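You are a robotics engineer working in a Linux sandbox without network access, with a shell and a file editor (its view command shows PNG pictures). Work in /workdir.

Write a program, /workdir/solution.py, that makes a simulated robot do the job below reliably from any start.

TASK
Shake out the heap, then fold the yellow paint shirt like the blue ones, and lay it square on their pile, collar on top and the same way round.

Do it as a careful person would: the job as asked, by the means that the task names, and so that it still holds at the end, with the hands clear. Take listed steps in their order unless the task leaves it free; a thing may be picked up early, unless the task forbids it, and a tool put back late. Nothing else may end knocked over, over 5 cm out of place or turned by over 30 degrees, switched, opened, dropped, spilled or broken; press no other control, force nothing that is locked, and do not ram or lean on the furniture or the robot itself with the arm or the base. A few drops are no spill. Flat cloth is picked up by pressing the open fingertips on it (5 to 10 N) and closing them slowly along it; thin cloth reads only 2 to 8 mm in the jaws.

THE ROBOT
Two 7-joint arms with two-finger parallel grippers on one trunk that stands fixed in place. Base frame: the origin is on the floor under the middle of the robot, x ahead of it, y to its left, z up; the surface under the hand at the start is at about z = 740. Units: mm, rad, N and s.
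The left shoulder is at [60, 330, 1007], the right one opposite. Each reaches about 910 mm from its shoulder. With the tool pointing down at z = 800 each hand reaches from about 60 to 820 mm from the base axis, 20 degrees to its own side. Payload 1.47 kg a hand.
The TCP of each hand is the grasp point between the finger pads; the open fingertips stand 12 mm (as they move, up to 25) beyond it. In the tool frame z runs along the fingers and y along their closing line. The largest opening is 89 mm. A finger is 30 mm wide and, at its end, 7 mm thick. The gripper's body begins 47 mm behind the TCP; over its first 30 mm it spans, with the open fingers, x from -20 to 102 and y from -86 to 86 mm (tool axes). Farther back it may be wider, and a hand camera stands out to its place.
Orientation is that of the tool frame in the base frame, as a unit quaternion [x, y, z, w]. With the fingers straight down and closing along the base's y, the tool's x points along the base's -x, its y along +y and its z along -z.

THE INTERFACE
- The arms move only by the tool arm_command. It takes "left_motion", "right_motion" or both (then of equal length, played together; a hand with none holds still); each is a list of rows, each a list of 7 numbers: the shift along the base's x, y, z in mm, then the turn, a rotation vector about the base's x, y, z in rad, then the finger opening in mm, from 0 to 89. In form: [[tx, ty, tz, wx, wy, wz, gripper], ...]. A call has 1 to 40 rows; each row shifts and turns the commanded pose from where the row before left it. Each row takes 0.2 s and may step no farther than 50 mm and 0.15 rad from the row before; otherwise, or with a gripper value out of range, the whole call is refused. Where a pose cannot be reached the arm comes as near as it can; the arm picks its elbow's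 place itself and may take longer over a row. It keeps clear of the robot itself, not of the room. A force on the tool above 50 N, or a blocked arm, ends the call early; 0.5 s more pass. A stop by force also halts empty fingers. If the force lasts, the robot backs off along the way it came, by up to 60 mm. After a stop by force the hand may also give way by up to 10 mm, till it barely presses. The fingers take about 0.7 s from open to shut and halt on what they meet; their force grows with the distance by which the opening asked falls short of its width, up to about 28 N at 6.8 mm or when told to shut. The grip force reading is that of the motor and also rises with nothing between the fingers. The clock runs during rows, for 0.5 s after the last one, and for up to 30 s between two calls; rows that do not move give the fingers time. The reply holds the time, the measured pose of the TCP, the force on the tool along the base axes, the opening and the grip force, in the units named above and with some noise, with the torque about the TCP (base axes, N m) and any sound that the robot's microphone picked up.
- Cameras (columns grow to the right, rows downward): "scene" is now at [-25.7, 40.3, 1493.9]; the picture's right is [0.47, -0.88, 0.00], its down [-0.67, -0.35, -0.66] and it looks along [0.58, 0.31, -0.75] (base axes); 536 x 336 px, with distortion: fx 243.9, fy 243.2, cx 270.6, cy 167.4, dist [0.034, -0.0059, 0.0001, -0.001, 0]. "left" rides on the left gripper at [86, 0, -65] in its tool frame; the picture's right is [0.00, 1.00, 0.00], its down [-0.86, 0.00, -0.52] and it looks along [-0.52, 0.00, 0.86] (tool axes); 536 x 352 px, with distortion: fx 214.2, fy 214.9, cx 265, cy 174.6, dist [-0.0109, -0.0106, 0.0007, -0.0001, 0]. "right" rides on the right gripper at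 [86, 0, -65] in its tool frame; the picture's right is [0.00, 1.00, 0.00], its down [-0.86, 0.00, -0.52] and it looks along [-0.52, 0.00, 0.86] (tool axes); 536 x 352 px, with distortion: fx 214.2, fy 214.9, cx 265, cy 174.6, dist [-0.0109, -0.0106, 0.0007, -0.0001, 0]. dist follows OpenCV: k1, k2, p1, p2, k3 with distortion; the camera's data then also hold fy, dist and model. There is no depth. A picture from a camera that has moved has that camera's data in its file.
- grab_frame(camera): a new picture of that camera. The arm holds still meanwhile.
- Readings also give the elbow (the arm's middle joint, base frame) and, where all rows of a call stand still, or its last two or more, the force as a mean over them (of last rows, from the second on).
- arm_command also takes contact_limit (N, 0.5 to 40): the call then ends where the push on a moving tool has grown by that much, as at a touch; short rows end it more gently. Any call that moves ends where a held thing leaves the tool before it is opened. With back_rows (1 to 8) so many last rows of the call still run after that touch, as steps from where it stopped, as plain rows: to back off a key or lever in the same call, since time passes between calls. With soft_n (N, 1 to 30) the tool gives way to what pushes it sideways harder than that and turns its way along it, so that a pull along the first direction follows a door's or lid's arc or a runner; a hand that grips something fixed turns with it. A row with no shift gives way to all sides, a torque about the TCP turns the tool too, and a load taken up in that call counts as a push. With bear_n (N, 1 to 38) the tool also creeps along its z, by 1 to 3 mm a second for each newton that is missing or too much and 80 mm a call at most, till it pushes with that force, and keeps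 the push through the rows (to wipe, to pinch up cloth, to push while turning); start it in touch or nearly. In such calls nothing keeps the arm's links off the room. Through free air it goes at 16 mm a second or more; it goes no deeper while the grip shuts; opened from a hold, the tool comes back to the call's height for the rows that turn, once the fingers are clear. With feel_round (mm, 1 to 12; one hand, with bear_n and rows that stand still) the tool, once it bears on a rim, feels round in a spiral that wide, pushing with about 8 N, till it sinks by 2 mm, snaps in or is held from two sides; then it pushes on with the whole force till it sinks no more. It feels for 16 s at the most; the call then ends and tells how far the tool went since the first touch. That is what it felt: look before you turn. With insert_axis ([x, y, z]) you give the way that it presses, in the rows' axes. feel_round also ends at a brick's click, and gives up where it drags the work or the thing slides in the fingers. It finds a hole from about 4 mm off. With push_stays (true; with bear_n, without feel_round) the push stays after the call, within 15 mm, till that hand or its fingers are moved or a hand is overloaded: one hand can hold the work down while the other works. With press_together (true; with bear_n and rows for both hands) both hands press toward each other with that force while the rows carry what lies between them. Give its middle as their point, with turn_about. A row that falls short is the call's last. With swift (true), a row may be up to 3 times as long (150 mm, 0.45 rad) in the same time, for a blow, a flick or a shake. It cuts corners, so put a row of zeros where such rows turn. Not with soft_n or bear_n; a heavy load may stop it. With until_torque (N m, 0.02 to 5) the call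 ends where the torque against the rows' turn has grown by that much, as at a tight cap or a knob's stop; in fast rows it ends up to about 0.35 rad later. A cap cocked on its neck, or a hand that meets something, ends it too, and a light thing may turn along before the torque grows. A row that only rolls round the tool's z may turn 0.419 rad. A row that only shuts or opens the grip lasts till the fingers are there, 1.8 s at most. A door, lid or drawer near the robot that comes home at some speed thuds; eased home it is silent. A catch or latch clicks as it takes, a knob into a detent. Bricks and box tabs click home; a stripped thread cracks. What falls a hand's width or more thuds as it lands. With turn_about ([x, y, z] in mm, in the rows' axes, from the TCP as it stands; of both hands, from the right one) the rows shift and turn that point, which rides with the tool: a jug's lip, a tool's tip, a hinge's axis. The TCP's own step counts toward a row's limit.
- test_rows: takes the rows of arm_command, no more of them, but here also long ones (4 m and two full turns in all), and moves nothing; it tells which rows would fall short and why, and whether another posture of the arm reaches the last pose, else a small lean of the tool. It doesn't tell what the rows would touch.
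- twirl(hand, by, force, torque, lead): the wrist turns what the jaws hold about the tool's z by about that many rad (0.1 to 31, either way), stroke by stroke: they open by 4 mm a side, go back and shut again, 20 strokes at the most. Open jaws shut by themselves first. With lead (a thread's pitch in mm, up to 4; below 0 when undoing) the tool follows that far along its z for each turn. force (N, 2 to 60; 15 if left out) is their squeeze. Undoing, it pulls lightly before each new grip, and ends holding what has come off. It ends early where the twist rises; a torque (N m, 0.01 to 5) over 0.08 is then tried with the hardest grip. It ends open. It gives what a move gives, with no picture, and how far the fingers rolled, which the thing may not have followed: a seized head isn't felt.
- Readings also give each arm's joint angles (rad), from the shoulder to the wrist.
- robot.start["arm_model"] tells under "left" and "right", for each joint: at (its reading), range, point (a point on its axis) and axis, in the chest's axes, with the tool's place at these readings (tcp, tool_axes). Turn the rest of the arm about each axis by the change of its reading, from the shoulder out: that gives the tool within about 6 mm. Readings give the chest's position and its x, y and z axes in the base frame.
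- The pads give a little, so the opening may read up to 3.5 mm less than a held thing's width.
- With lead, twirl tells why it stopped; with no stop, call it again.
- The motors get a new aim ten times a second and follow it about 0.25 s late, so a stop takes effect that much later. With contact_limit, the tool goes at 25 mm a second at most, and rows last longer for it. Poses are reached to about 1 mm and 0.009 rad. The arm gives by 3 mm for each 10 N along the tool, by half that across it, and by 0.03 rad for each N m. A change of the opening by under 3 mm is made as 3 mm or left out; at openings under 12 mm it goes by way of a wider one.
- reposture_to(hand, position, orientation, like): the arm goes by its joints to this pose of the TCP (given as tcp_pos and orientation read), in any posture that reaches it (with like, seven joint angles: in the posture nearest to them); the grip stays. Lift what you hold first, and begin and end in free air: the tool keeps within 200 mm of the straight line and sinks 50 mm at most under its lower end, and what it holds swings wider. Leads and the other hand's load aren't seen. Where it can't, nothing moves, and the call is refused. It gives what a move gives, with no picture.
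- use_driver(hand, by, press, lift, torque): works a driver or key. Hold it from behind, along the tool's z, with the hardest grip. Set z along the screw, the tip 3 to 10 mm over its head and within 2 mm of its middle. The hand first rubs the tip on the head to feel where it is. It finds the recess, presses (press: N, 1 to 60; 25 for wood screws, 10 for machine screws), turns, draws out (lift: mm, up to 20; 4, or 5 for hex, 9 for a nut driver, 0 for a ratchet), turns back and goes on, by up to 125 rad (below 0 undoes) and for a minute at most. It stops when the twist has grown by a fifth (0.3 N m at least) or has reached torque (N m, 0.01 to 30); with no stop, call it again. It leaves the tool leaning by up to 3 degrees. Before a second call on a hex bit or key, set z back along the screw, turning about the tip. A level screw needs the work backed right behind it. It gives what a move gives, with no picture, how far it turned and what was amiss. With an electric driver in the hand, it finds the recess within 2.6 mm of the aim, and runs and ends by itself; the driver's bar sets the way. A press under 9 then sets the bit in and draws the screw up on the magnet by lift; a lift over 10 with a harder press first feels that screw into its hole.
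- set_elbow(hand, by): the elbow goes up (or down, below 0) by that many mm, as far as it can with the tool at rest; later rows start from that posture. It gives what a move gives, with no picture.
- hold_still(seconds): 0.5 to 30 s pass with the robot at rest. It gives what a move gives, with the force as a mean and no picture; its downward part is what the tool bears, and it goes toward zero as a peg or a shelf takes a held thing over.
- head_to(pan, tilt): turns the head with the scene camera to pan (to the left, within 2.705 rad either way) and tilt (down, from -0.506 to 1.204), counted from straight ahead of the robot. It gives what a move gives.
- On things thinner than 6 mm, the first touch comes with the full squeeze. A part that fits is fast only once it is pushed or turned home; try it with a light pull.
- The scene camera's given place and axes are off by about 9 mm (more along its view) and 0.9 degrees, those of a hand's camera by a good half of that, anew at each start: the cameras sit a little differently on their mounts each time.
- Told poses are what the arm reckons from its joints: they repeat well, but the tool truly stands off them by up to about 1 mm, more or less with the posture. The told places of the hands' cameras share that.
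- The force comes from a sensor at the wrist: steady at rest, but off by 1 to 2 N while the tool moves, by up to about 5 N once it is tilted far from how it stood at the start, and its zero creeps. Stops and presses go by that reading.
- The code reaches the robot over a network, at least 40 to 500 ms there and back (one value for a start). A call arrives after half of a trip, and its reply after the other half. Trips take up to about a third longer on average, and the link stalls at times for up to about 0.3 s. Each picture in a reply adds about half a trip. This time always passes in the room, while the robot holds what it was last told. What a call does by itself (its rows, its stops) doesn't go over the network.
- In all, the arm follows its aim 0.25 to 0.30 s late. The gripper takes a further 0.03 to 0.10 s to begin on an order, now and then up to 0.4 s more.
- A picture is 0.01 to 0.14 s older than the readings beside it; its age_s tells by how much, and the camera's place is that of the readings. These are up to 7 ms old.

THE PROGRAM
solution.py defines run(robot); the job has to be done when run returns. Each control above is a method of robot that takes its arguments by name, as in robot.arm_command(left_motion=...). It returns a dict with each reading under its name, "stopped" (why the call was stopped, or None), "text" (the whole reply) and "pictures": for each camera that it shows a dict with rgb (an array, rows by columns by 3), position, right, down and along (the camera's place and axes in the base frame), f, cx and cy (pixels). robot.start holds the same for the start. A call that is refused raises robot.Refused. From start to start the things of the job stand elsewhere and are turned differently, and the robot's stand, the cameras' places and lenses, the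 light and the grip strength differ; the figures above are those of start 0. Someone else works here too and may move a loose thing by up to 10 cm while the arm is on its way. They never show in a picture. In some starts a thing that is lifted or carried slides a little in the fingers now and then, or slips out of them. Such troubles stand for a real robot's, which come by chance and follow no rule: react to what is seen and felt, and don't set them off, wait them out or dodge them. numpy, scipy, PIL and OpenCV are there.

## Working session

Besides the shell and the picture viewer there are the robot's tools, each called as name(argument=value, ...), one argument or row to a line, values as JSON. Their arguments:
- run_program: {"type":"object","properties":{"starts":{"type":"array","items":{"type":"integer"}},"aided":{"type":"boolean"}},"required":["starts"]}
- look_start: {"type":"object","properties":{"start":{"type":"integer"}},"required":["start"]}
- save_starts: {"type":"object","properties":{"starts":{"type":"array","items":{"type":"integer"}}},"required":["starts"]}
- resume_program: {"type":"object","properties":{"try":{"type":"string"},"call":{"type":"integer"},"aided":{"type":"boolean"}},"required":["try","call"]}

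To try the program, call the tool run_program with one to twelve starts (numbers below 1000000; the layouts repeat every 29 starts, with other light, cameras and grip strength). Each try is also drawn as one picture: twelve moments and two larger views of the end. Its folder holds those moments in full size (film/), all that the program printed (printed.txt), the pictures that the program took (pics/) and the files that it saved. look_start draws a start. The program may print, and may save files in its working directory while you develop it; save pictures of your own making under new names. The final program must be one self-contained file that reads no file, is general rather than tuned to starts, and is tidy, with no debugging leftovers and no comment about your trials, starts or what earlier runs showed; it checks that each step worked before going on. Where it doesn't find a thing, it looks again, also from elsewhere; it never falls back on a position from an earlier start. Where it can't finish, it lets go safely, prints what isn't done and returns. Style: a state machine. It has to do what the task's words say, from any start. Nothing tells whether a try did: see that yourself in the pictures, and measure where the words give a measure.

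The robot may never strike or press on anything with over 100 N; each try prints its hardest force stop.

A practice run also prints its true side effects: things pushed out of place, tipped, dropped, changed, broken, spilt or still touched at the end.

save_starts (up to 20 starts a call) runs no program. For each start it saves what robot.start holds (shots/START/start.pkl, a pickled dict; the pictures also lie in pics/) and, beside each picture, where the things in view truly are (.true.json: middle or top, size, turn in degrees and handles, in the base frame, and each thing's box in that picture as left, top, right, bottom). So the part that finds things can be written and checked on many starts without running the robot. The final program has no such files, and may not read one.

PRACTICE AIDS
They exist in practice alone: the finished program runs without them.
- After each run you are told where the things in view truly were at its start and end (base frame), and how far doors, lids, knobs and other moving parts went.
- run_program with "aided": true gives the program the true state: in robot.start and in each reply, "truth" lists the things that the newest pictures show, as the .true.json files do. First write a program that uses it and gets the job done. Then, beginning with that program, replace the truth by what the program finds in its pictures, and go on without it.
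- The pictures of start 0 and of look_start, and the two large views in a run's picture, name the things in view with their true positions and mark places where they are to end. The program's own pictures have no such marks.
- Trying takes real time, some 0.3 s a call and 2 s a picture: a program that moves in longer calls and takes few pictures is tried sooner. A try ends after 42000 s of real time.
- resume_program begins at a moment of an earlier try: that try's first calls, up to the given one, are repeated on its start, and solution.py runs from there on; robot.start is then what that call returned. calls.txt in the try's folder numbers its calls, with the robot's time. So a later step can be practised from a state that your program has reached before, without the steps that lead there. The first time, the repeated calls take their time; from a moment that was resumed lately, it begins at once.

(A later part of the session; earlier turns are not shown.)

```bash
cd /workdir; sed -n 790,1115p solution.py
```

```text
        if not self.lifts or self.lays.count(self.lay_by_side) >= 6 or self.lays.count(self.lay_by_ends) >= 4:
            return self.shake_out
        face_down = face_down or V.get("smooth_any")  #DEV
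        self.grasps = last == self.lay_by_side and face_down and self.choose_collar_and_hem()
        if self.grasps:
            return self.smooth
        self.grasps = score > (0.2 if laid_by_side else 0.26) and shirt.area > 54000 and self.choose_side()
        if self.grasps:
            return self.lay_by_side
        no_gain = self.lays[-2:] == [self.lay_by_ends] * 2 and shirt.area < 1.1 * former_area
        self.grasps = not no_gain and self.choose_ends()
        if self.grasps:
            return self.lay_by_ends
        if score > 0.35:
            tips = [self.frame.place(SLEEVE_TIP * [side, 1]) for side in (1, -1)]
            shirt.corners.sort(key=lambda corner: min(length(corner.place - tip) for tip in tips))
        return self.shake_out

    def lies_flat(self, misfit):
        """Whether the hem, the far side, the far sleeve and the collar lie as in the pattern, with the near side folded in."""
        u, v = RIM.T
        parts = (u > -70) & (v < 5), (u > 100) & (v < 225), (u > 150) & (v >= 225), (u > -60) & (v > 375)
        shares = [(misfit[part] < 20).mean() for part in parts]
        near = np.array([-self.shirt.span(self.frame, 0, level)[0] for level in (40, 130, 220, 300, 360)])
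        note("shares", np.round(shares, 2), "near", np.round(near))  #DEV
        return (min(shares) > 0.7 and np.abs(near - HALF_STRIP).max() < 24 and abs(near.mean() - HALF_STRIP) < 16
                and np.ptp(near) < 32 and abs(self.frame.heading - LAID_HEADING) < rad(20))

    # -- choosing where to take hold

    def usable(self, grasps):
        return all(map(self.table.has_room, grasps)) and hands_clear(*[grasp.pose for grasp in grasps])

    def choose_side(self):
        """The sleeve and the hem corner of one side, for the left and the right hand."""
        shirt, frame, choices = self.shirt, self.frame, []
        for side in (1, -1):
            mirror = np.array([side, 1])
            hem, tip = frame.place(HEM_CORNER * mirror), frame.place(SLEEVE_TIP * mirror)
            hem_seen, tip_seen = shirt.nearest_edge(hem), shirt.nearest_edge(tip)
            hem_off, tip_off = length(hem_seen - hem), length(tip_seen - tip)
            hem_seen = next((c.place for c in shirt.corners if length(c.place - hem) < hem_off + 25), hem_seen)
            at = {RIGHT: hem_seen + frame.place(HEM_GRIP * mirror) - hem, LEFT: tip_seen + frame.place(SLEEVE_GRIP * mirror) - tip}
            ends = [c for c in shirt.corners if length(c.place - tip) < 90 and side * frame.local(c.place)[0] > 180]
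            if tip_off > 22 and ends:
                at[LEFT], tip_off = max(ends, key=lambda c: side * frame.local(c.place)[0]).inside(30), min(tip_off, 45)
            if hem_off > 120 or tip_off > 50:
                continue
            turn, ways = wrap(rad(80) - frame.heading), ((16, -side * frame.u), (22, None), (36, None))
            tilts = {LEFT: 0, RIGHT: 15 if abs(frame.heading) < rad(45) else 0}  # clear of the left forearm
            grasps = [self.table.first_with_room(
                plan_grasp(hand, shirt.nearest_inside(at[hand], depth + self.extra_depth), frame.heading, inward, turn, tilts[hand])
                for depth, inward in ways) for hand in HANDS]
            if self.usable(grasps):
                choices.append((hem_off + 2 * tip_off + 60 * (side < 0), grasps))
        return min(choices, key=lambda choice: choice[0])[1] if choices else None

    def choose_collar_and_hem(self):
        """The middles of the collar and the hem, if a pleat has left them too near each other."""
        frame = Frame(self.frame.place(0, 200), LAID_HEADING)
        frame = Frame(frame.place(self.shirt.span(frame, 0, 0)[0] + HALF_STRIP, 0), LAID_HEADING)
        hem, collar = self.shirt.span(frame, 1, 0, 5)
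        note("length", round(collar - hem))  #DEV
        if not 340 < collar - hem < 404 or self.shirt.area < 85000:
            return None
        grasps = [plan_grasp(hand, frame.place(0, v + 20 * way), frame.heading + np.pi / 2, way * frame.v)
                  for hand, v, way in ((LEFT, collar, -1), (RIGHT, hem, 1))]
        return grasps if self.usable(grasps) else None

    def choose_corner(self, hand, corner, turn=0.0):
        return self.table.first_with_room(
            plan_grasp(hand, corner.inside(depth + self.extra_depth), heading_of(corner.inward), turn=turn) for depth in (22, 38))

    def choose_ends(self):
        """The two corners that lie farthest apart, where the hands can take them."""
        choices = []
        for left in self.shirt.corners[:7]:
            for right in self.shirt.corners[:7]:
                apart = left.place - right.place
                if length(apart) < 380:
                    continue
                turn = wrap(rad(75) - heading_of(apart))
                grasps = [self.choose_corner(LEFT, left, turn), self.choose_corner(RIGHT, right, turn)]
                if self.usable(grasps):
                    choices.append((length(apart) - 300 * (left.bluntness + right.bluntness) - 30 * abs(turn), grasps))
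        return max(choices, key=lambda choice: choice[0])[1] if choices else None

    # -- opening the shirt

    def shake_out(self):
        """Take the shirt by a corner that lies on the free table."""
        for corner in self.shirt.corners:
            grasp = self.choose_corner(LEFT, corner)
            if grasp:
                self.arms.pinch(grasp)
                return self.shake
        return self.pick_up

    def pick_up(self):
        """Take the shirt from wherever else it lies, such as the pile."""
        front = self.table.front
        place = np.clip(points(self.shirt.mask).mean(0), [front + 100, -150], [front + 450, 700])
        shirt = self.look_at_shirt(place, 420, PILE_HEIGHT)
        spot = shirt.nearest_inside(shirt.edge[np.argmax(shirt.edge.sum(1))], 45)
        grasp = spot[0] > front + 20 and plan_grasp(LEFT, spot, bearing(LEFT, spot))
        if not grasp:
            return self.give_up
        self.arms.pinch(grasp, feel=True)
        return self.shake

    def shake(self):
        """Lift the shirt with the left hand, shake it and draw it out along the table."""
        self.lifts, self.lays = self.lifts + 1, []
        hand = self.arms.pose[LEFT]
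        tail = self.table.spot(140, 25)
        head = tail + 450 * unit(min(rad(75), self.table.steepest(tail, 450)))
        high = hand.to(tail + [40, 20], 595, spin=rad(10), lean=[rad(40), 0])
        self.arms.move((hand.shifted(z=120), 120), *shaking([high], 2))
        self.arms.require_hold(LEFT)
        self.arms.move((high.to(tail, 480, lean=[rad(25), 0]), 65), (high.to((tail + head) / 2, 245), 65), (high.to(head, 22), 65))
        return self.assess

    def hold_up(self, pair, span, slack):
        """Lift the cloth with both hands and draw it taut between them; gives the span."""
        lifted, high = raised([self.arms.pose[hand] for hand in HANDS], 110), pair(span)
        stations = [(*lifted, 110)]
        for share in (0.25, 0.5, 0.75):
            left, right = (a.toward(b, share) for a, b in zip(lifted, high))
            apart = left.tip - right.tip
            widen = max(min(span, 300) / length(apart) - 1, 0)
            stations.append((left.shifted(*apart * widen), right, 110))
        self.arms.move(*stations, (*high, 110), (*high, 110))
        self.arms.require_hold(*HANDS)
        self.arms.move((*pair(span + slack), 6), contact_limit=2)
        self.arms.require_hold(*HANDS)
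        note("span", self.arms.line_of_hands()[1], scene=True)  #DEV
        return self.arms.line_of_hands()[1] - 8

    def lay_by_ends(self):
        """Stretch the shirt between two far corners, shake it and draw it down toward the robot."""
        self.arms.pinch(*self.grasps)
        self.lifts, self.lays = self.lifts + 1, self.lays + [self.lay_by_ends]
        held, (line, span) = dict(self.arms.pose), self.arms.line_of_hands()
        end = self.table.spot(np.clip(350 - self.table.front, 40, 60), 0)
        end += np.array([-15, 25]) * (self.lays.count(self.lay_by_ends) % 2 == 0)  # a second lay goes elsewhere
        heading = min(rad(np.arange(78, 61, -2)),  # so that the right hand can reach the far hem afterwards
                      key=lambda a: max(length(Frame(end, a).place(285, 125) - SHOULDER[RIGHT][:2]), 800))

        def pair(right, height, span):
            ends = {RIGHT: right, LEFT: right + span * unit(heading)}
            return [held[hand].to(ends[hand], height, held[hand].spin + heading - line) for hand in HANDS]

        start = end + min(265, far_limit(end[1] - 50) - end[0]) * unit(heading - np.pi / 2)
        span = self.hold_up(lambda d: pair(start - [50, 0] + (240 - d / 2) * unit(heading), 350, d), span - 10, max(40, 540 - span))
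        heading = min(heading, self.table.steepest(end, span))
        self.arms.move(*shaking(pair(start, 350, span), 1), (*pair(start, 300, span), 60),
                       (*pair(0.4 * start + 0.6 * end, 135, span), 55), (*pair(end, 18, span), 50))
        return self.assess

    def lay_by_side(self):
        """Hang the shirt by one side, lay it flat toward the robot and fold the held side in."""
        self.arms.pinch(*self.grasps)
        self.lifts, self.lays = self.lifts + 1, self.lays + [self.lay_by_side]
        held, (_, span) = dict(self.arms.pose), self.arms.line_of_hands()
        goal = Frame([max(self.table.front + 135, 385), self.table.fold_from], LAID_HEADING)

        def pair(right, left, span):
            """Each hand by its u and its height, a span apart."""
            across, up = np.subtract(left, right)
            along = np.sqrt(max(span ** 2 - across ** 2 - up ** 2, 100 ** 2))
            turn = goal.heading - self.frame.heading - (np.arctan2(across, along) if right[0] > -50 else 0)
            return [held[LEFT].to(goal.place(left[0], HEM_GRIP[1] + along), left[1], held[LEFT].spin + turn),
                    held[RIGHT].to(goal.place(right[0], HEM_GRIP[1]), right[1], held[RIGHT].spin + turn)]

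        far = min(far_limit(goal.origin[1] + HEM_GRIP[1]) - goal.origin[0], 235)
        span = max(span - 10, 285)
        span = self.hold_up(lambda d: pair((far - 20, 430), (far + 60, 520), d), span, max(30, 350 - span))
        high = pair((far, 425), (far + 115, 515), span)
        down = [((far - 25, 275), (far - 40, 342)), ((45, 205), (0, 268)), ((-55, 118), (-112, 187)), ((-111, 42), (-184, 102))]
        self.arms.move(*shaking(high, 1), (*high, 100), (*pair((far, 380), (far + 105, 470), span), 50),
                       *[(*pair(right, left, span), 55) for right, left in down])
        self.arms.require_hold(*HANDS)
        reach, line = {LEFT: SLEEVE_GRIP[0], RIGHT: HEM_GRIP[0]}, {LEFT: HALF_STRIP + 18, RIGHT: HALF_STRIP - 4}
        self.arms.move(*flap_stations(lambda right, left: pair(right, left, span - 8), -1, reach, line)[1:])
        return self.assess

    def smooth(self):
        """Draw the collar and the hem apart, to open a pleat across the chest."""
        self.lays.append(self.smooth)
        self.arms.pinch(*self.grasps)
        left, right = (self.arms.pose[hand].shifted(z=12) for hand in HANDS)
        self.arms.move((left, right, 20), (left, right, 20))
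        self.arms.move((left.shifted(*110 * unit(LAID_HEADING)), 6), contact_limit=2)
        return self.assess

    # -- folding

    def fold_far_side(self):
        """Fold the far side in, making up for half of what the near side is off."""
        frame, shirt = self.frame, self.shirt
        hem = np.array([shirt.span(frame, 0, 25)[1], shirt.span(frame, 1, 110)[0]])
        tip = frame.local(shirt.nearest_edge(frame.place(SLEEVE_TIP)))
        grip = {RIGHT: hem + HEM_GRIP - HEM_CORNER + self.extra_depth * np.array([-0.6, 0.6]),
                LEFT: tip + SLEEVE_GRIP - SLEEVE_TIP - [0.6 * self.extra_depth, 0]}
        grasps = [plan_grasp(hand, frame.place(grip[hand]), frame.heading, -frame.u) for hand in HANDS]
        if not all(grasps):
            return self.shake_out
        self.arms.pinch(*grasps)
        held = dict(self.arms.pose)

        def pair(right, left):
            return [held[h].to(frame.place(u, grip[h][1]), height) for h, (u, height) in ((LEFT, left), (RIGHT, right))]

        line = {hand: HALF_STRIP + (HALF_STRIP + shirt.span(frame, 0, level)[0]) / 2 + allowance
                for hand, level, allowance in ((LEFT, 330, 7), (RIGHT, 30, -5))}
        self.arms.move(*flap_stations(pair, 1, {hand: grip[hand][0] for hand in HANDS}, line))
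        return self.fold_in_half

    def fold_in_half(self):
        """Draw the strip toward the pile by its hem, and lay the hem over onto the collar half."""
        shirt = self.look_at_shirt(self.frame.place(0, 210), 380, 10)
        box = shirt.box(self.frame.heading)
        note("strip %.0f x %.0f bulge %.0f fill %.2f" % box[1:], np.round([shirt.span(box.frame, 0, v) for v in (30, 120, 210, 300, 370)]).tolist(), shirt=shirt)  #DEV
        if abs(box.width - 2 * HALF_STRIP) > 19 or not 395 < box.length < 440 or box.bulge > 28 or box.fill < 0.92:
            print(f"The strip is untidy: {box.width:.0f} x {box.length:.0f} mm, {box.bulge:.0f} mm sticking out.")
            return self.start_over
        frame = self.frame = box.frame
        across, grip, fold = frame.heading - np.pi / 2, 24 + self.extra_depth / 2, box.length - PARCEL_LENGTH
        sides = shirt.span(frame, 0, grip)
        pair = Pair(frame.place(np.mean(sides), grip), across, max(np.ptp(sides) / 2 - 24, 58), frame.v, GAPE, rad(3))
        self.arms.pinch(*pair.grasps)
        fold_at = self.table.fold_from - frame.origin[1]
        radius = fold - 5 - grip
        start = fold_at - 5 - radius
        stations = [(*pair.at(frame.place(0, v), across, height), 40) for v, height in ((15, 45), (-25, 75), (start + 6, 75))]
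        stations += [(*pair.at(frame.place(0, start + radius * (1 - np.cos(t))), across,
                               8 + 0.88 * radius * np.sin(t) + 8 * t, rad(22) * np.sin(t)), 46)
                     for t in rad(np.arange(45, 181, 15))]
        self.arms.move(*stations)
        self.frame = Frame(frame.place(0, fold_at), frame.heading)
        return self.stack

    def stack(self):
        """Lift the folded shirt by the corners of its fold and lay it on the pile, which turns it face up."""
        shirt = self.look_at_shirt(self.frame.place(40, 20), 420, 14)
        pile = self.table.pile = find_pile(self.picture) or self.table.pile
        box = shirt.box(self.frame.heading)
        note("parcel %.0f x %.0f bulge %.0f fill %.2f" % box[1:], box.frame.origin.round(), "%.0f" % np.degrees(box.frame.heading), "pile", pile.origin.round(), "%.0f" % np.degrees(pile.heading), shirt=shirt)  #DEV
        if (np.abs([box.width, box.length] - FOLDED) > [24, 28]).any() or box.bulge > 17 or box.fill < 0.88:
            print(f"The folded shirt is untidy: {box.width:.0f} x {box.length:.0f} mm, {box.bulge:.0f} mm sticking out.")
            return self.start_over
        frame = self.frame = box.frame
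        across, goal = frame.heading - np.pi / 2, pile.heading + np.pi / 2
        depth = 26 + self.extra_depth / 2
        grip = np.mean([shirt.span(frame, 1, u)[0] for u in (-70, 70)]) + depth
        sides, hang = shirt.span(frame, 0, grip), box.length - grip
        pair = Pair(frame.place(np.mean(sides), grip), across, max(np.ptp(sides) / 2 - 22, 58), frame.v, 52, rad(5))
        self.arms.pinch(*pair.grasps)
        lifted = frame.place(0, grip + 50)
        self.arms.move((*pair.at(frame.place(0, grip + 10), across, 60), 40), (*pair.at(lifted, across, hang - 40, rad(22)), 40),
                       (*pair.at((lifted + pile.origin + [0, 200]) / 2, (across + goal) / 2, PILE_HEIGHT + hang + 30, rad(11)), 40))
        self.arms.require_hold(*HANDS)
        note("hanging", scene=True)  #DEV
        far = (hang + depth) / 2 - 8
        path = [(25, hang + 30), (20, hang - 5), (-25, hang - 35), (-90, hang - 85), (25 - hang, 50), (-9 - hang, 16)]
        self.arms.move(*[(*pair.at(pile.place(0, far + v), goal, PILE_HEIGHT + height), 35) for v, height in path])
        note("laid", scene=True)  #DEV
        return self.inspect

    def inspect(self):
        """Measure the shirt on the pile."""
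        pile = self.table.pile
        shirt = self.look_at_shirt(pile.origin, 380, PILE_HEIGHT + 12)
        box, outline = shirt.box(pile.heading), pile.local(shirt.edge)
        edges_off = np.abs(np.r_[outline.min(0) + FOLDED / 2, outline.max(0) - FOLDED / 2]).max()
        askew = abs(np.degrees(box.frame.heading - pile.heading))
        blue_showing = area(morph(shirt.view.blue & ~shirt.mask, cv2.MORPH_OPEN, 8))
        face_up = area(shirt.ink) > 3000 and abs(box.frame.local(points(hull_of(shirt.ink)).mean(0))[0]) < 18
        note("stacked %.0f x %.0f bulge %.0f fill %.2f" % box[1:], "edges", np.r_[outline.min(0) + FOLDED / 2, outline.max(0) - FOLDED / 2].round(), "askew %.0f blue %.0f ink %.0f" % (askew, blue_showing, area(shirt.ink)), face_up, shirt=shirt, scene=True)  #DEV
        print(f"On the pile: {box.width:.0f} x {box.length:.0f} mm, edges within {edges_off:.0f} mm, {box.bulge:.0f} mm sticking out.")
        neat = (np.abs([box.width, box.length] - FOLDED) < 21).all() and box.bulge < 15 and box.fill > 0.88
        if V.pop("again", 0): V["limit"] = self.arms.reading["clock"] + 25; return self.start_over  #DEV
        if neat and face_up and edges_off < 21 and askew < 7 and blue_showing < 3500:
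            print("Done.")
            return None
        return self.start_over

    # -- when a step fails

    def start_over(self):
        if self.arms.reading["clock"] > V.get("limit", 1e9): return self.give_up  #DEV
        return self.shake_out if self.lifts <= MOST_LIFTS - 4 else self.give_up

    def set_down(self):
        """Lower cloth that still hangs from a hand onto the free table."""
        holding = [hand for hand in HANDS if self.arms.holds(hand) and self.arms.pose[hand].height > 90]
        if not holding:
            return
        left, right = self.arms.pose[LEFT], self.arms.pose[RIGHT]
        if LEFT in holding:
            keeper, other, away = left, right, self.parking()
            over, down = self.table.spot(200, 110), [0, 200]
        else:
            keeper, other = right, left
            away = left.to(self.table.spot(260, 500), max(left.height, 300), opening=GAPE)
            over, down = self.table.spot(170, 90), [-40, -30]
        opened = other.shifted(opening=GAPE)
        self.arms.move((opened, 48), (opened, 48), (opened.shifted(y=70 if other is left else -70, z=50), 70), (away, 100))
        self.arms.move((keeper.shifted(z=max(300 - keeper.height, 0)), 70), (keeper.to(over, 500), 70), (keeper.to(over + down, 60), 55))

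    def recover(self):
        self.set_down()
        return self.resume

    def give_up(self):
        print("Not done: the yellow shirt does not lie neatly folded and square on the pile.")
        self.set_down()
        self.arms.move(*self.arms.letting_go())
        return None


def run(robot):
    import sys; sys.path.insert(0, "/workdir/dev"); import devlog  #DEV
    robot = devlog.attach(robot, globals())  #DEV
    Job(robot).run()
    devlog.finish()  #DEV
```

```bash
cd /workdir; for f in ends gates rej pick tops devlog variants; do echo "=== $f"; cat dev/$f.py; done; ls runs/010_start74 | head -40; ls runs/010_start74/film runs/010_start74/pics | head -60
```

```text
=== ends
import sys,glob,cv2,pickle,numpy as np
sys.path[:0]=['/workdir/dev']
from geo import load_pic
rows=[]
for d in sys.argv[1:]:
    L=sorted(glob.glob(d+'/pics/*left.png'))[-1]; Sn=sorted(glob.glob(d+'/pics/*scene.png'))
    im=cv2.imread(L); hsv=cv2.cvtColor(im,cv2.COLOR_BGR2HSV); m=((hsv[...,0]>18)&(hsv[...,0]<35)&(hsv[...,1]>120)).astype(np.uint8)
    def crop(f,R):
        im=cv2.imread(f); hsv=cv2.cvtColor(im,cv2.COLOR_BGR2HSV); m=cv2.morphologyEx(((hsv[...,0]>20)&(hsv[...,0]<35)&(hsv[...,1]>120)).astype(np.uint8),cv2.MORPH_OPEN,np.ones((5,5)))
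        ys,xs=np.nonzero(m); c=(float(np.median(xs)),float(np.median(ys))) if len(xs) else (200,150)
        return cv2.resize(cv2.getRectSubPix(im,(2*R,2*R),c),(400,400),interpolation=cv2.INTER_CUBIC)
    rows.append(np.hstack([crop(f,75) for f in Sn[-3:-1]]+[crop(Sn[-1],55),crop(L,90)]))
cv2.imwrite('/workdir/dev/v.png',np.vstack(rows))
=== gates
import sys,glob,re,pickle; sys.path[:0]=['/workdir/dev','/workdir']
import numpy as np
from geo import load_pic
from solution import *
from cal import truth_pile
for d in sys.argv[1:]:
    st=int(d.split('start')[-1]); P=[load_pic(f) for f in sorted(glob.glob(d+'/pics/*left.png'))]
    front=find_front_edge(P[1]); e=find_mount_error(P[:2],front); P=[remounted(p,e) for p in P]; pile=find_pile(P[1]); T=truth_pile(st%29)
    err=lambda p: None if p is None else (p.origin-T['centre'][:2]).round().tolist()+[round(np.degrees(p.heading)-T['yaw']-90)]
    print('==',st,'pile',err(pile))
    for k,kind in re.findall(r'## <(\d+)> (strip|parcel|stacked)',open(d+'/detail.txt').read()):
        p=P[int(k)+1]; sh=Shirt(p,TABLE+{'strip':10,'parcel':14,'stacked':54}[kind])
        if kind!='stacked':
            b=sh.box(rad(88)); print('  ',kind,'%.0f x %.0f bulge %.0f fill %.2f'%b[1:],err(find_pile(p)) if kind=='parcel' else '')
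        else:
            b=sh.box(pile.heading); o=pile.local(sh.edge); ink=area(sh.ink)
            print('  ',kind,'%.0f x %.0f bulge %.0f fill %.2f'%b[1:],np.r_[o.min(0)+FOLDED/2,o.max(0)-FOLDED/2].round(),'askew %.0f'%np.degrees(b.frame.heading-pile.heading),'blue',area(morph(sh.view.blue&~sh.mask,cv2.MORPH_OPEN,8)),'ink',ink,b.frame.local(points(hull_of(sh.ink)).mean(0)).round() if ink else '')
            t=pickle.load(open(d+f'/truth_{int(k):02d}.pkl','rb')); print('      truth',{a:t[a] for a in('centre','size','yaw','neck','top_z') if a in t},T['centre'],T['yaw'])
=== rej
from dry import *
from solution import *
import cv2
def pics_of(run,st): return [load_pic(f) for f in sorted(glob.glob(f'/workdir/runs/{run}_start{st}/pics/*left.png'))]
def job(run,st,k,last=None):
    P=pics_of(run,st); F=Fake(st%29,P[1:2]); F.start=dict(F.start,pictures={'left':P[0]}); J=S.Job(F); J.survey(); F.pics=[P[k+1]]; J.lifts=1
    if last: J.lays=[J.lay_by_side]
    return F,J
if __name__=='__main__':
  for a in sys.argv[1:]:
    run,st,k,*last=a.split(':'); F,J=job(run,int(st),int(k),last); nxt=J.assess(); t=J.table; F.basket=np.array([t.front+490,t.basket_side-130])
    g=J.grasps; txt=' '.join('%s%s%s'%(x.pose.hand[0],x.pose.tip[:2].round().astype(int).tolist(),'s' if x.sweep.any() else '') for x in g) if g else ''
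    F.gap=1e9; F.bad=[]; nxt(); print(a,nxt.__name__,txt,'gap %.0f %s'%(F.gap,F.where),len(F.bad),F.bad[0][:60] if F.bad else '')
=== pick
import sys,cv2,numpy as np,re
ims=[]
for a in sys.argv[2:]:
    run,st,k=a.split(':'); d=f'/workdir/runs/{run}_start{st}'; im=cv2.imread(f'{d}/top_{int(k):02d}.png')
    hsv=cv2.cvtColor(im,cv2.COLOR_BGR2HSV); mk=cv2.morphologyEx(((hsv[...,0]>18)&(hsv[...,0]<35)&(hsv[...,1]>120)).astype(np.uint8),cv2.MORPH_OPEN,np.ones((7,7)))
    ys,xs=np.nonzero(mk); c=(float(np.median(xs)),float(np.median(ys))-15)
    im=cv2.resize(cv2.getRectSubPix(im,(270,230),c),(338,288),interpolation=cv2.INTER_CUBIC); cv2.putText(im,a,(2,14),0,.5,(0,0,0),1); ims.append(im)
    m=re.search(r'(## +shares[^\n]*\n)?## <%d>[^\n]*(\n## +length \d+)?'%int(k),open(d+'/detail.txt').read()); print(a,re.sub(r'[#\s]+',' ',m.group(0))[:150])
n=int(sys.argv[1]); ims+=[ims[0]*0]*(-len(ims)%n); cv2.imwrite('/workdir/dev/v.png',np.vstack([np.hstack(ims[i:i+n]) for i in range(0,len(ims),n)]))
=== tops
import sys,glob,cv2,numpy as np
rows=[]
sc=float(sys.argv[1]); N=int(sys.argv[2])
for d in sys.argv[3:]:
    fs=sorted(glob.glob(d+'/top_*.png'))[:N]; ims=[]
    for f in fs:
        im=cv2.resize(cv2.imread(f),None,fx=sc,fy=sc,interpolation=cv2.INTER_AREA); cv2.putText(im,d.split('start')[-1]+':'+f.split('top_')[-1][:-4],(2,12),0,.45,(255,255,255),1); ims.append(im)
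    if not ims: continue
    ims+=[np.zeros_like(ims[0])]*(N-len(ims)); rows.append(np.hstack(ims))
cv2.imwrite('/workdir/dev/v.png',np.vstack(rows))
=== devlog
import json,time,sys,traceback,pickle
import numpy as np, cv2
S={}
def which_start(st):
    import os,re
    m=re.search(r'start(\d+)',os.getcwd()); return int(m.group(1)) if m else -1
def out(*a):
    with open('detail.txt','a') as f: print(*a,file=f)
def shirt_truth(r):
    for t in r.get('truth') or []:
        if 'yellow' in t['name']: return t
def draw(G,shirt,frame=None,truth=None,crop=(150,850,-230,800)):
    im=shirt.view.rgb[:,:,::-1].copy()
    cv2.drawContours(im,[G['contour'](shirt.mask)],-1,(0,0,255),1)
    if frame is not None: cv2.polylines(im,[np.round(G['to_cell'](frame.place(G['PATTERN']))*8).astype(np.int32)],True,(255,0,0),1,cv2.LINE_AA,3)
    if truth:
        for p in truth['own_corners']+[truth['neck']]: cv2.circle(im,tuple(np.round(G['to_cell'](p[:2])).astype(int).tolist()),2,(255,0,255),-1)
    (c0,r0),(c1,r1)=G['to_cell']([[crop[0],crop[2]],[crop[1],crop[3]]]).astype(int)
    return im[r0:r1,c0:c1][::-1,::-1].copy()
class Logged:
    def __init__(s,robot): s._r=robot; s.start=robot.start; s.Refused=robot.Refused; s.n=0; s.t0=time.time(); s.truth=shirt_truth(robot.start); s.clock=0
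    def __getattr__(s,name):
        f=getattr(s._r,name)
        def call(**kw):
            r=f(**kw); s.n+=1; s.truth=shirt_truth(r) or s.truth
            if 'clock' in r:
                s.clock=r['clock']; who=[h for h in('left','right') if h+'_motion' in kw]
                out(f"[{s.n}] {sys._getframe(2).f_code.co_name} real {time.time()-s.t0:.0f} clock {r['clock']} rows {len(kw[who[0]+'_motion']) if who else 0} {(r['stopped'] or '')[:60]}")
                for h in who: out('     ',h[0],r[h+'_tcp_pos'],'F',r[h+'_wrist_force'],'w',r[h+'_width'],r[h+'_grip_force'],'q',np.round(r[h+'_joint angles'],2).tolist())
                t=s.truth
                if t: out('      own',np.array(t['own_corners']).astype(int).tolist(),'neck',t['neck'],'open',t['lies_open'],'top',t['top_z'])
            return r
        return call
def attach(robot,G):
    r=Logged(robot); S.update(r=r,k=0,seq=[])
    try:
        import importlib,variants; importlib.reload(variants); variants.choose(which_start(robot.start),G['V'],robot)
    except ImportError: pass
    out('V',G['V'])
    def note(*a,shirt=None,frame=None,scene=False):
        if shirt is not None:
            S['k']+=1; cv2.imwrite(f"top_{S['k']:02d}.png",draw(G,shirt,frame,r.truth))
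            pickle.dump(r.truth,open(f"truth_{S['k']:02d}.pkl",'wb'))
        if scene and G['V'].get('scene',1): cv2.imwrite(f"scene_{r.n:03d}.png",r.grab_frame(camera='scene')['pictures']['scene']['rgb'][:,:,::-1])
        out('##',f"<{S['k']}>" if shirt is not None else '',*a)
        if len(a)==1 and ' ' not in a[0] and a[0]!='assess': S['seq'].append(a[0])
    G['note']=note
    return r
def finish(): print(' '.join(S['seq']))
=== variants
T={63:dict(again=1),50:dict(again=1)}
def choose(s,V,robot):
    V.update(limit=190,start=s,smooth_any=1); V.update(T.get(s,{}))
calls.txt
detail.txt
film
film.png
pics
printed.txt
scene_012.png
scene_020.png
scene_035.png
scene_053.png
scene_055.png
scene_058.png
solution.py
top_01.png
top_02.png
top_03.png
top_04.png
top_05.png
top_06.png
top_07.png
top_08.png
truth_01.pkl
truth_02.pkl
truth_03.pkl
truth_04.pkl
truth_05.pkl
truth_06.pkl
truth_07.pkl
truth_08.pkl
runs/010_start74/film:
00_0s.png
01_14s.png
02_36s.png
03_47s.png
04_59s.png
05_70s.png
06_81s.png
07_97s.png
08_109s.png
09_125s.png
10_142s.png
11_147s.png

runs/010_start74/pics:
000_left.json
000_left.png
000_right.json
000_right.png
000_scene.json
000_scene.png
002_left.json
002_left.png
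011_left.json
011_left.png
018_scene.json
018_scene.png
022_left.json
022_left.png
029_scene.json
029_scene.png
035_left.json
035_left.png
043_left.json
043_left.png
049_scene.json
049_scene.png
055_left.json
055_left.png
062_left.json
062_left.png
068_left.json
068_left.png
073_scene.json
073_scene.png
075_scene.json
075_scene.png
077_left.json
077_left.png
078_scene.json
078_scene.png
```

```bash
cd /workdir; python3 dev/gates.py runs/010_start{74,80,81,54,56,82,63,50} 2>&1 | cut -c1-260; python3 dev/ends.py runs/010_start{74,80,81,82}
```

```text
== 74 pile [7.0, 4.0, 0]
   strip 180 x 411 bulge 8 fill 0.99 
   parcel 184 x 230 bulge 8 fill 0.95 [4.0, 5.0, 0]
   stacked 189 x 248 bulge 13 fill 0.94 [-10. -16.  10.   0.] askew -5 blue 0.0 ink 6064.0 [ 13. 105.]
      truth {'centre': [443.0, -81.0, 794.0], 'neck': [572.0, -66.0, 781.0], 'top_z': 814.0} [457.0, -79.0, 771.0] -80.0
== 80 pile [9.0, 2.0, 0]
   strip 188 x 412 bulge 10 fill 0.99 
   parcel 184 x 224 bulge 4 fill 0.95 [6.0, 3.0, 1]
   stacked 200 x 240 bulge 4 fill 0.93 [ -7. -13.  11.  -2.] askew -1 blue 0.0 ink 5940.0 [-3. 92.]
      truth {'centre': [336.0, -24.0, 795.0], 'neck': [460.0, -22.0, 783.0], 'top_z': 818.0} [349.0, -25.0, 771.0] -97.0
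== 81 pile [3.0, 2.0, 0]
   strip 178 x 411 bulge 7 fill 0.98 
   parcel 195 x 223 bulge 5 fill 0.93 [0.0, 2.0, 0]
   stacked 200 x 250 bulge 3 fill 0.91 [ -5. -14.  11.   8.] askew 0 blue 0.0 ink 6124.0 [16. 98.]
      truth {'centre': [403.0, 85.0, 795.0], 'neck': [528.0, 125.0, 781.0], 'top_z': 819.0} [419.0, 89.0, 771.0] -76.0
== 54 pile [2.0, 1.0, 0]
   strip 186 x 415 bulge 8 fill 0.98 
   parcel 194 x 223 bulge 5 fill 0.94 [0.0, 2.0, 0]
   stacked 197 x 233 bulge 10 fill 0.96 [-10. -15.  15.  -6.] askew -3 blue 0.0 ink 5976.0 [ 9. 91.]
      truth {'centre': [330.0, -26.0, 796.0], 'neck': [454.0, -34.0, 783.0], 'top_z': 820.0} [351.0, -27.0, 771.0] -92.0
== 56 pile [3.0, 4.0, 0]
   strip 181 x 410 bulge 7 fill 0.97 
   parcel 187 x 227 bulge 5 fill 0.95 [1.0, 4.0, 0]
   stacked 184 x 245 bulge 5 fill 0.95 [ -2. -16.   2.  -1.] askew -1 blue 0.0 ink 5908.0 [10. 97.]
      truth {'centre': [373.0, 77.0, 796.0], 'neck': [504.0, 74.0, 783.0], 'top_z': 818.0} [393.0, 72.0, 771.0] -90.0
== 82 pile [4.0, 0.0, -2]
   strip 180 x 418 bulge 8 fill 0.98 
   parcel 193 x 226 bulge 6 fill 0.93 [2.0, 0.0, -2]
   stacked 205 x 254 bulge 8 fill 0.91 [ -6. -18.  22.   4.] askew -6 blue 0.0 ink 5952.0 [12. 96.]
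      truth {'centre': [338.0, -121.0, 793.0], 'neck': [468.0, -103.0, 784.0], 'top_z': 821.0} [355.0, -112.0, 771.0] -88.0
== 63 pile [4.0, 4.0, 0]
   strip 182 x 418 bulge 7 fill 0.99 
   parcel 184 x 221 bulge 4 fill 0.94 [2.0, 2.0, 0]
   stacked 200 x 229 bulge 12 fill 0.94 [-13.  -9.  17.  -8.] askew 2 blue 0.0 ink 5852.0 [ 2. 88.]
      truth {'centre': [393.0, 15.0, 794.0], 'neck': [509.0, 31.0, 783.0], 'top_z': 820.0} [407.0, 17.0, 771.0] -84.0
== 50 pile [0.0, 3.0, 0]
   strip 176 x 427 bulge 12 fill 0.99 
   parcel 178 x 218 bulge 3 fill 0.95 [-1.0, 2.0, 0]
   stacked 193 x 232 bulge 11 fill 0.94 [-14.  -7.  10.  -4.] askew 0 blue 0.0 ink 6060.0 [ 2. 86.]
      truth {'centre': [458.0, -24.0, 795.0], 'neck': [578.0, -22.0, 783.0], 'top_z': 818.0} [477.0, -24.0, 771.0] -87.0
```

View /workdir/dev/v.png

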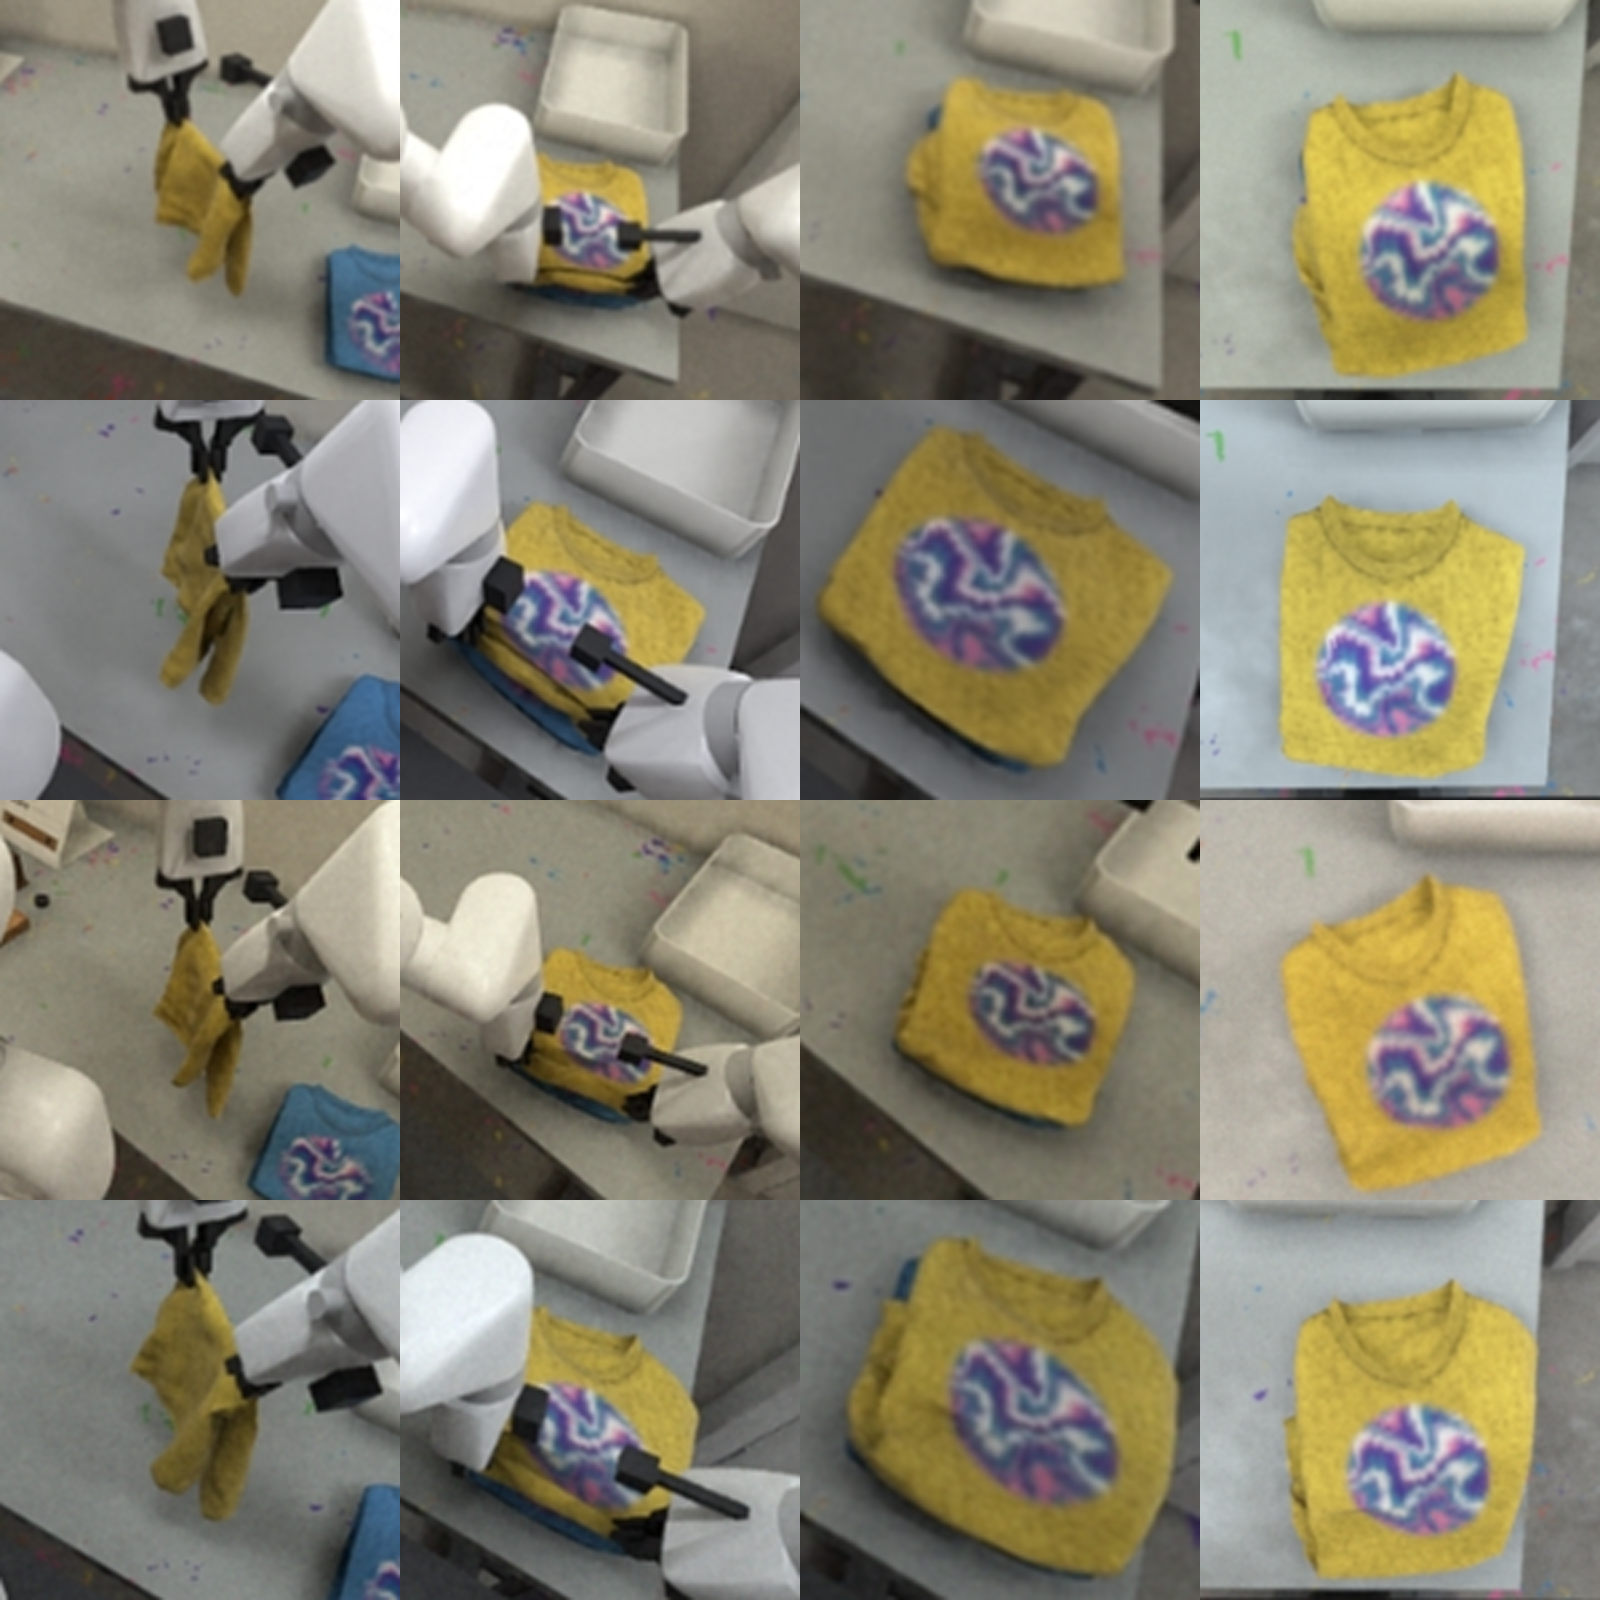

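```bash
cd /workdir; python3 -c "
import pickle
print(pickle.load(open('runs/010_start74/truth_08.pkl','rb')))
import json
print([t for t in json.load(open('shots/16/pics/000_left.true.json'))] if 0 else '')
"; ls shots/16 shots/16/pics; tail -32 runs/010_start74/detail.txt | cut -c1-200; grep -n "" runs/010_start82/detail.txt | sed -n '/parcel/,$p' | cut -c1-200 | head -34
```

```text
{'name': 'yellow paint shirt', 'centre': [443.0, -81.0, 794.0], 'corners': [[334.0, -2.0, 791.0], [362.0, -183.0, 791.0], [576.0, -152.0, 786.0], [560.0, 9.0, 793.0]], 'top_z': 814.0, 'own_corners': [[475.0, 24.0, 746.0], [519.0, -141.0, 783.0], [486.0, -38.0, 801.0], [497.0, -107.0, 797.0]], 'lies_open': 0.32, 'neck': [572.0, -66.0, 781.0]}

shots/16:
pics
start.pkl

shots/16/pics:
000_left.json
000_left.png
000_left.true.json
000_right.json
000_right.png
000_right.true.json
000_scene.json
000_scene.png
000_scene.true.json
      r [359.0, 349.5, 795.1] F [0.6, 0.4, 0.0] w 3.6 20.8 q [1.17, 1.1, 0.16, 0.93, -0.59, 1.03, 1.5]
      own [[506, 354, 791], [382, 333, 775], [454, 323, 751], [404, 298, 760]] neck [420.0, 423.0, 743.0] open 0.28 top 802.0
##  stack
[49] look real 3322 clock 129.0 rows 10 
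      l [422.6, 219.8, 1182.3] F [-0.4, 0.0, 0.2] w 88.9 0.1 q [0.65, -0.53, -0.19, 1.99, -0.24, 1.4, 0.48]
      r [367.8, -170.2, 1033.3] F [-0.1, 0.3, 0.3] w 46.4 0.0 q [0.58, -0.45, -0.09, 2.28, -0.04, 1.31, -0.36]
      own [[517, 390, 755], [379, 373, 774], [454, 323, 751], [401, 297, 760]] neck [420.0, 423.0, 743.0] open 0.29 top 784.0
## <7> parcel 184 x 230 bulge 8 fill 0.95 [435. 197.] 92 pile [461. -74.] 10
[51] pinch real 3343 clock 131.4 rows 6 
      l [512.3, 202.3, 779.1] F [-0.2, -0.1, 0.6] w 51.8 0.4 q [0.57, 0.51, -0.33, 1.93, 0.18, 1.03, 0.18]
      r [356.1, 196.0, 779.4] F [0.2, -0.1, 0.5] w 51.5 0.2 q [1.0, 0.58, 0.12, 1.89, -0.76, 0.53, 1.69]
      own [[517, 390, 755], [379, 373, 774], [454, 323, 752], [401, 296, 760]] neck [420.0, 423.0, 743.0] open 0.3 top 784.0
[52] pinch real 3424 clock 133.9 rows 9 
      l [509.2, 225.6, 772.2] F [0.5, -1.3, 6.0] w 6.1 9.0 q [0.55, 0.5, -0.34, 1.98, 0.18, 0.99, 0.14]
      r [361.1, 222.2, 773.5] F [0.3, -1.6, 7.1] w 6.8 15.6 q [1.02, 0.66, 0.12, 1.77, -0.74, 0.56, 1.68]
      own [[523, 387, 751], [380, 373, 773], [457, 324, 752], [403, 298, 761]] neck [423.0, 422.0, 742.0] open 0.27 top 783.0
[53] stack real 3537 clock 136.9 rows 12 
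      l [493.8, 261.9, 1034.2] F [-0.6, -0.3, -0.2] w 4.0 21.2 q [0.45, 0.01, -0.42, 1.83, 0.23, 1.49, 0.88]
      r [399.2, 136.3, 1032.8] F [0.0, 0.6, 0.1] w 6.5 15.0 q [0.3, 0.07, 0.6, 1.92, 0.21, 0.79, -0.12]
      own [[472, 294, 849], [389, 181, 837], [464, 221, 884], [416, 178, 904]] neck [455.0, 188.0, 785.0] open 0.1 top 1031.0
##  hanging
[55] stack real 3762 clock 142.3 rows 23 
      l [345.2, -17.8, 822.5] F [1.1, -0.5, 3.1] w 4.3 20.9 q [0.96, 0.07, -0.09, 2.51, 0.41, 0.34, 2.26]
      r [373.2, -172.4, 819.3] F [0.5, 0.2, 2.2] w 6.5 15.0 q [-0.07, -0.13, 0.39, 2.68, 0.74, 0.66, -2.04]
      own [[475, 26, 747], [519, -142, 784], [484, -38, 800], [496, -107, 798]] neck [572.0, -66.0, 781.0] open 0.3 top 819.0
##  laid
##  inspect
[57] look real 3831 clock 146.3 rows 11 
      l [402.8, -73.3, 1141.3] F [-0.1, -0.2, 0.1] w 88.6 0.1 q [0.99, 0.04, -0.01, 1.56, -0.27, 1.37, 1.02]
      r [369.7, -323.4, 1033.0] F [0.5, 0.0, 0.4] w 44.3 0.0 q [-0.5, -0.64, 0.4, 2.37, 0.24, 1.39, -1.1]
      own [[475, 24, 746], [519, -141, 783], [486, -38, 801], [497, -107, 797]] neck [572.0, -66.0, 781.0] open 0.32 top 814.0
## <8> stacked 189 x 248 bulge 13 fill 0.94 edges [ -9. -13.  11.   2.] askew 5 blue 0 ink 6064 True
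275:## <10> parcel 193 x 226 bulge 6 fill 0.93 [382. 202.] 94 pile [ 357. -112.] 0
276:[75] pinch real 4270 clock 185.3 rows 6 
277:      l [456.2, 206.8, 779.1] F [0.9, 0.4, 0.2] w 52.1 0.0 q [0.66, 0.36, -0.38, 2.16, 0.18, 0.95, 0.23]
278:      r [303.0, 195.6, 780.9] F [0.2, 0.6, 0.6] w 52.1 0.1 q [0.93, 0.54, 0.28, 1.96, -0.89, 0.59, 1.84]
279:      own [[431, 385, 758], [343, 381, 758], [406, 365, 750], [349, 312, 761]] neck [379.0, 421.0, 742.0] open 0.29 top 781.0
280:[76] pinch real 4326 clock 187.7 rows 9 
281:      l [453.2, 230.0, 773.7] F [0.2, -1.4, 6.9] w 8.1 24.4 q [0.63, 0.35, -0.39, 2.2, 0.16, 0.91, 0.19]
282:      r [306.5, 221.0, 772.8] F [0.6, -1.3, 6.1] w 4.3 15.7 q [0.96, 0.62, 0.28, 1.85, -0.89, 0.61, 1.83]
283:      own [[435, 382, 757], [345, 382, 758], [409, 366, 749], [352, 313, 762]] neck [383.0, 421.0, 742.0] open 0.27 top 781.0
284:[77] stack real 4418 clock 190.7 rows 11 
285:      l [417.1, 240.1, 1034.1] F [0.1, -0.1, -0.1] w 7.3 22.4 q [0.51, -0.26, -0.36, 2.09, 0.15, 1.45, 0.96]
286:      r [314.9, 122.6, 1033.0] F [0.9, 0.3, 0.1] w 3.5 25.3 q [0.45, -0.18, 0.55, 2.16, 0.3, 0.74, -0.0]
287:      own [[384, 248, 855], [276, 170, 847], [374, 174, 823], [346, 171, 879]] neck [383.0, 174.0, 783.0] open 0.1 top 1031.0
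288:##  hanging
289:[79] stack real 4595 clock 197.0 rows 23 
290:      l [254.2, -36.3, 822.4] F [1.6, 0.0, 3.7] w 6.8 21.2 q [0.89, -0.03, 0.2, 2.64, 0.42, 0.31, 2.27]
291:      r [251.7, -191.0, 819.9] F [0.8, 0.7, 1.7] w 3.5 25.2 q [0.93, -0.94, -1.0, 3.16, -0.65, 0.64, -0.88]
292:      own [[377, -37, 789], [390, -195, 789], [445, -140, 789], [392, -123, 794]] neck [468.0, -103.0, 784.0] open 0.32 top 819.0
293:##  laid
294:##  inspect
295:[81] look real 4643 clock 200.2 rows 11 
296:      l [298.9, -111.5, 1141.6] F [0.2, 0.4, 0.0] w 88.8 0.0 q [1.0, 0.0, 0.21, 1.6, -0.3, 1.45, 1.24]
297:      r [370.5, -361.6, 1034.1] F [0.1, 0.3, 0.3] w 46.4 0.1 q [0.81, -0.78, -0.65, 2.34, -0.44, 1.47, -0.51]
298:      own [[378, -37, 788], [392, -196, 789], [445, -140, 789], [393, -123, 792]] neck [468.0, -103.0, 784.0] open 0.33 top 821.0
299:## <11> stacked 205 x 254 bulge 8 fill 0.91 edges [ -6. -16.  22.   6.] askew 6 blue 0 ink 5952 True
300:##  start_over
301:##  give_up
```

```bash
cd /workdir; python3 dev/ends.py runs/010_start{54,56} runs/009_start{39,41}; cat dev/cal.py | head -20
```

```text
import sys,glob,json,pickle,time; sys.path[:0]=['/workdir/dev','/workdir']
import numpy as np, cv2
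from geo import load_pic
import solution as S
from solution import *
from scipy.optimize import least_squares
def camera_axes(picture): return np.array([picture[k] for k in ("right","down","along")],float)
def remounted(picture, error):
    A=camera_axes(picture); right,down,along=Rotation.from_rotvec(error[3:]).as_matrix().T@A
    return {**picture,"position":picture["position"]+error[:3]@A,"right":right,"down":down,"along":along}
def matched_marks(first, second, front):
    views=[TopView(p,TABLE) for p in (first,second)]
    marks=[]; bare=GRID_X>front+20
    for view in views:
        colour=np.log(view.rgb+20.0).astype(np.float32)
        marks.append(cv2.GaussianBlur(colour,(0,0),1.2)-cv2.GaussianBlur(colour,(0,0),6))
        bare&=view.seen&morph(np.abs(np.log(view.light+1e-3))<0.4,cv2.MORPH_CLOSE,14)&~morph(view.yellow|view.blue,cv2.MORPH_OPEN,10)
    bare=cv2.erode(bare.astype(np.uint8),disc(22),borderValue=0); bare[:30]=bare[-30:]=0; bare[:,:30]=bare[:,-30:]=0
    found=cv2.goodFeaturesToTrack(np.linalg.norm(marks[1],axis=-1),120,0.01,8,mask=bare,blockSize=5)
    pairs=[]
```

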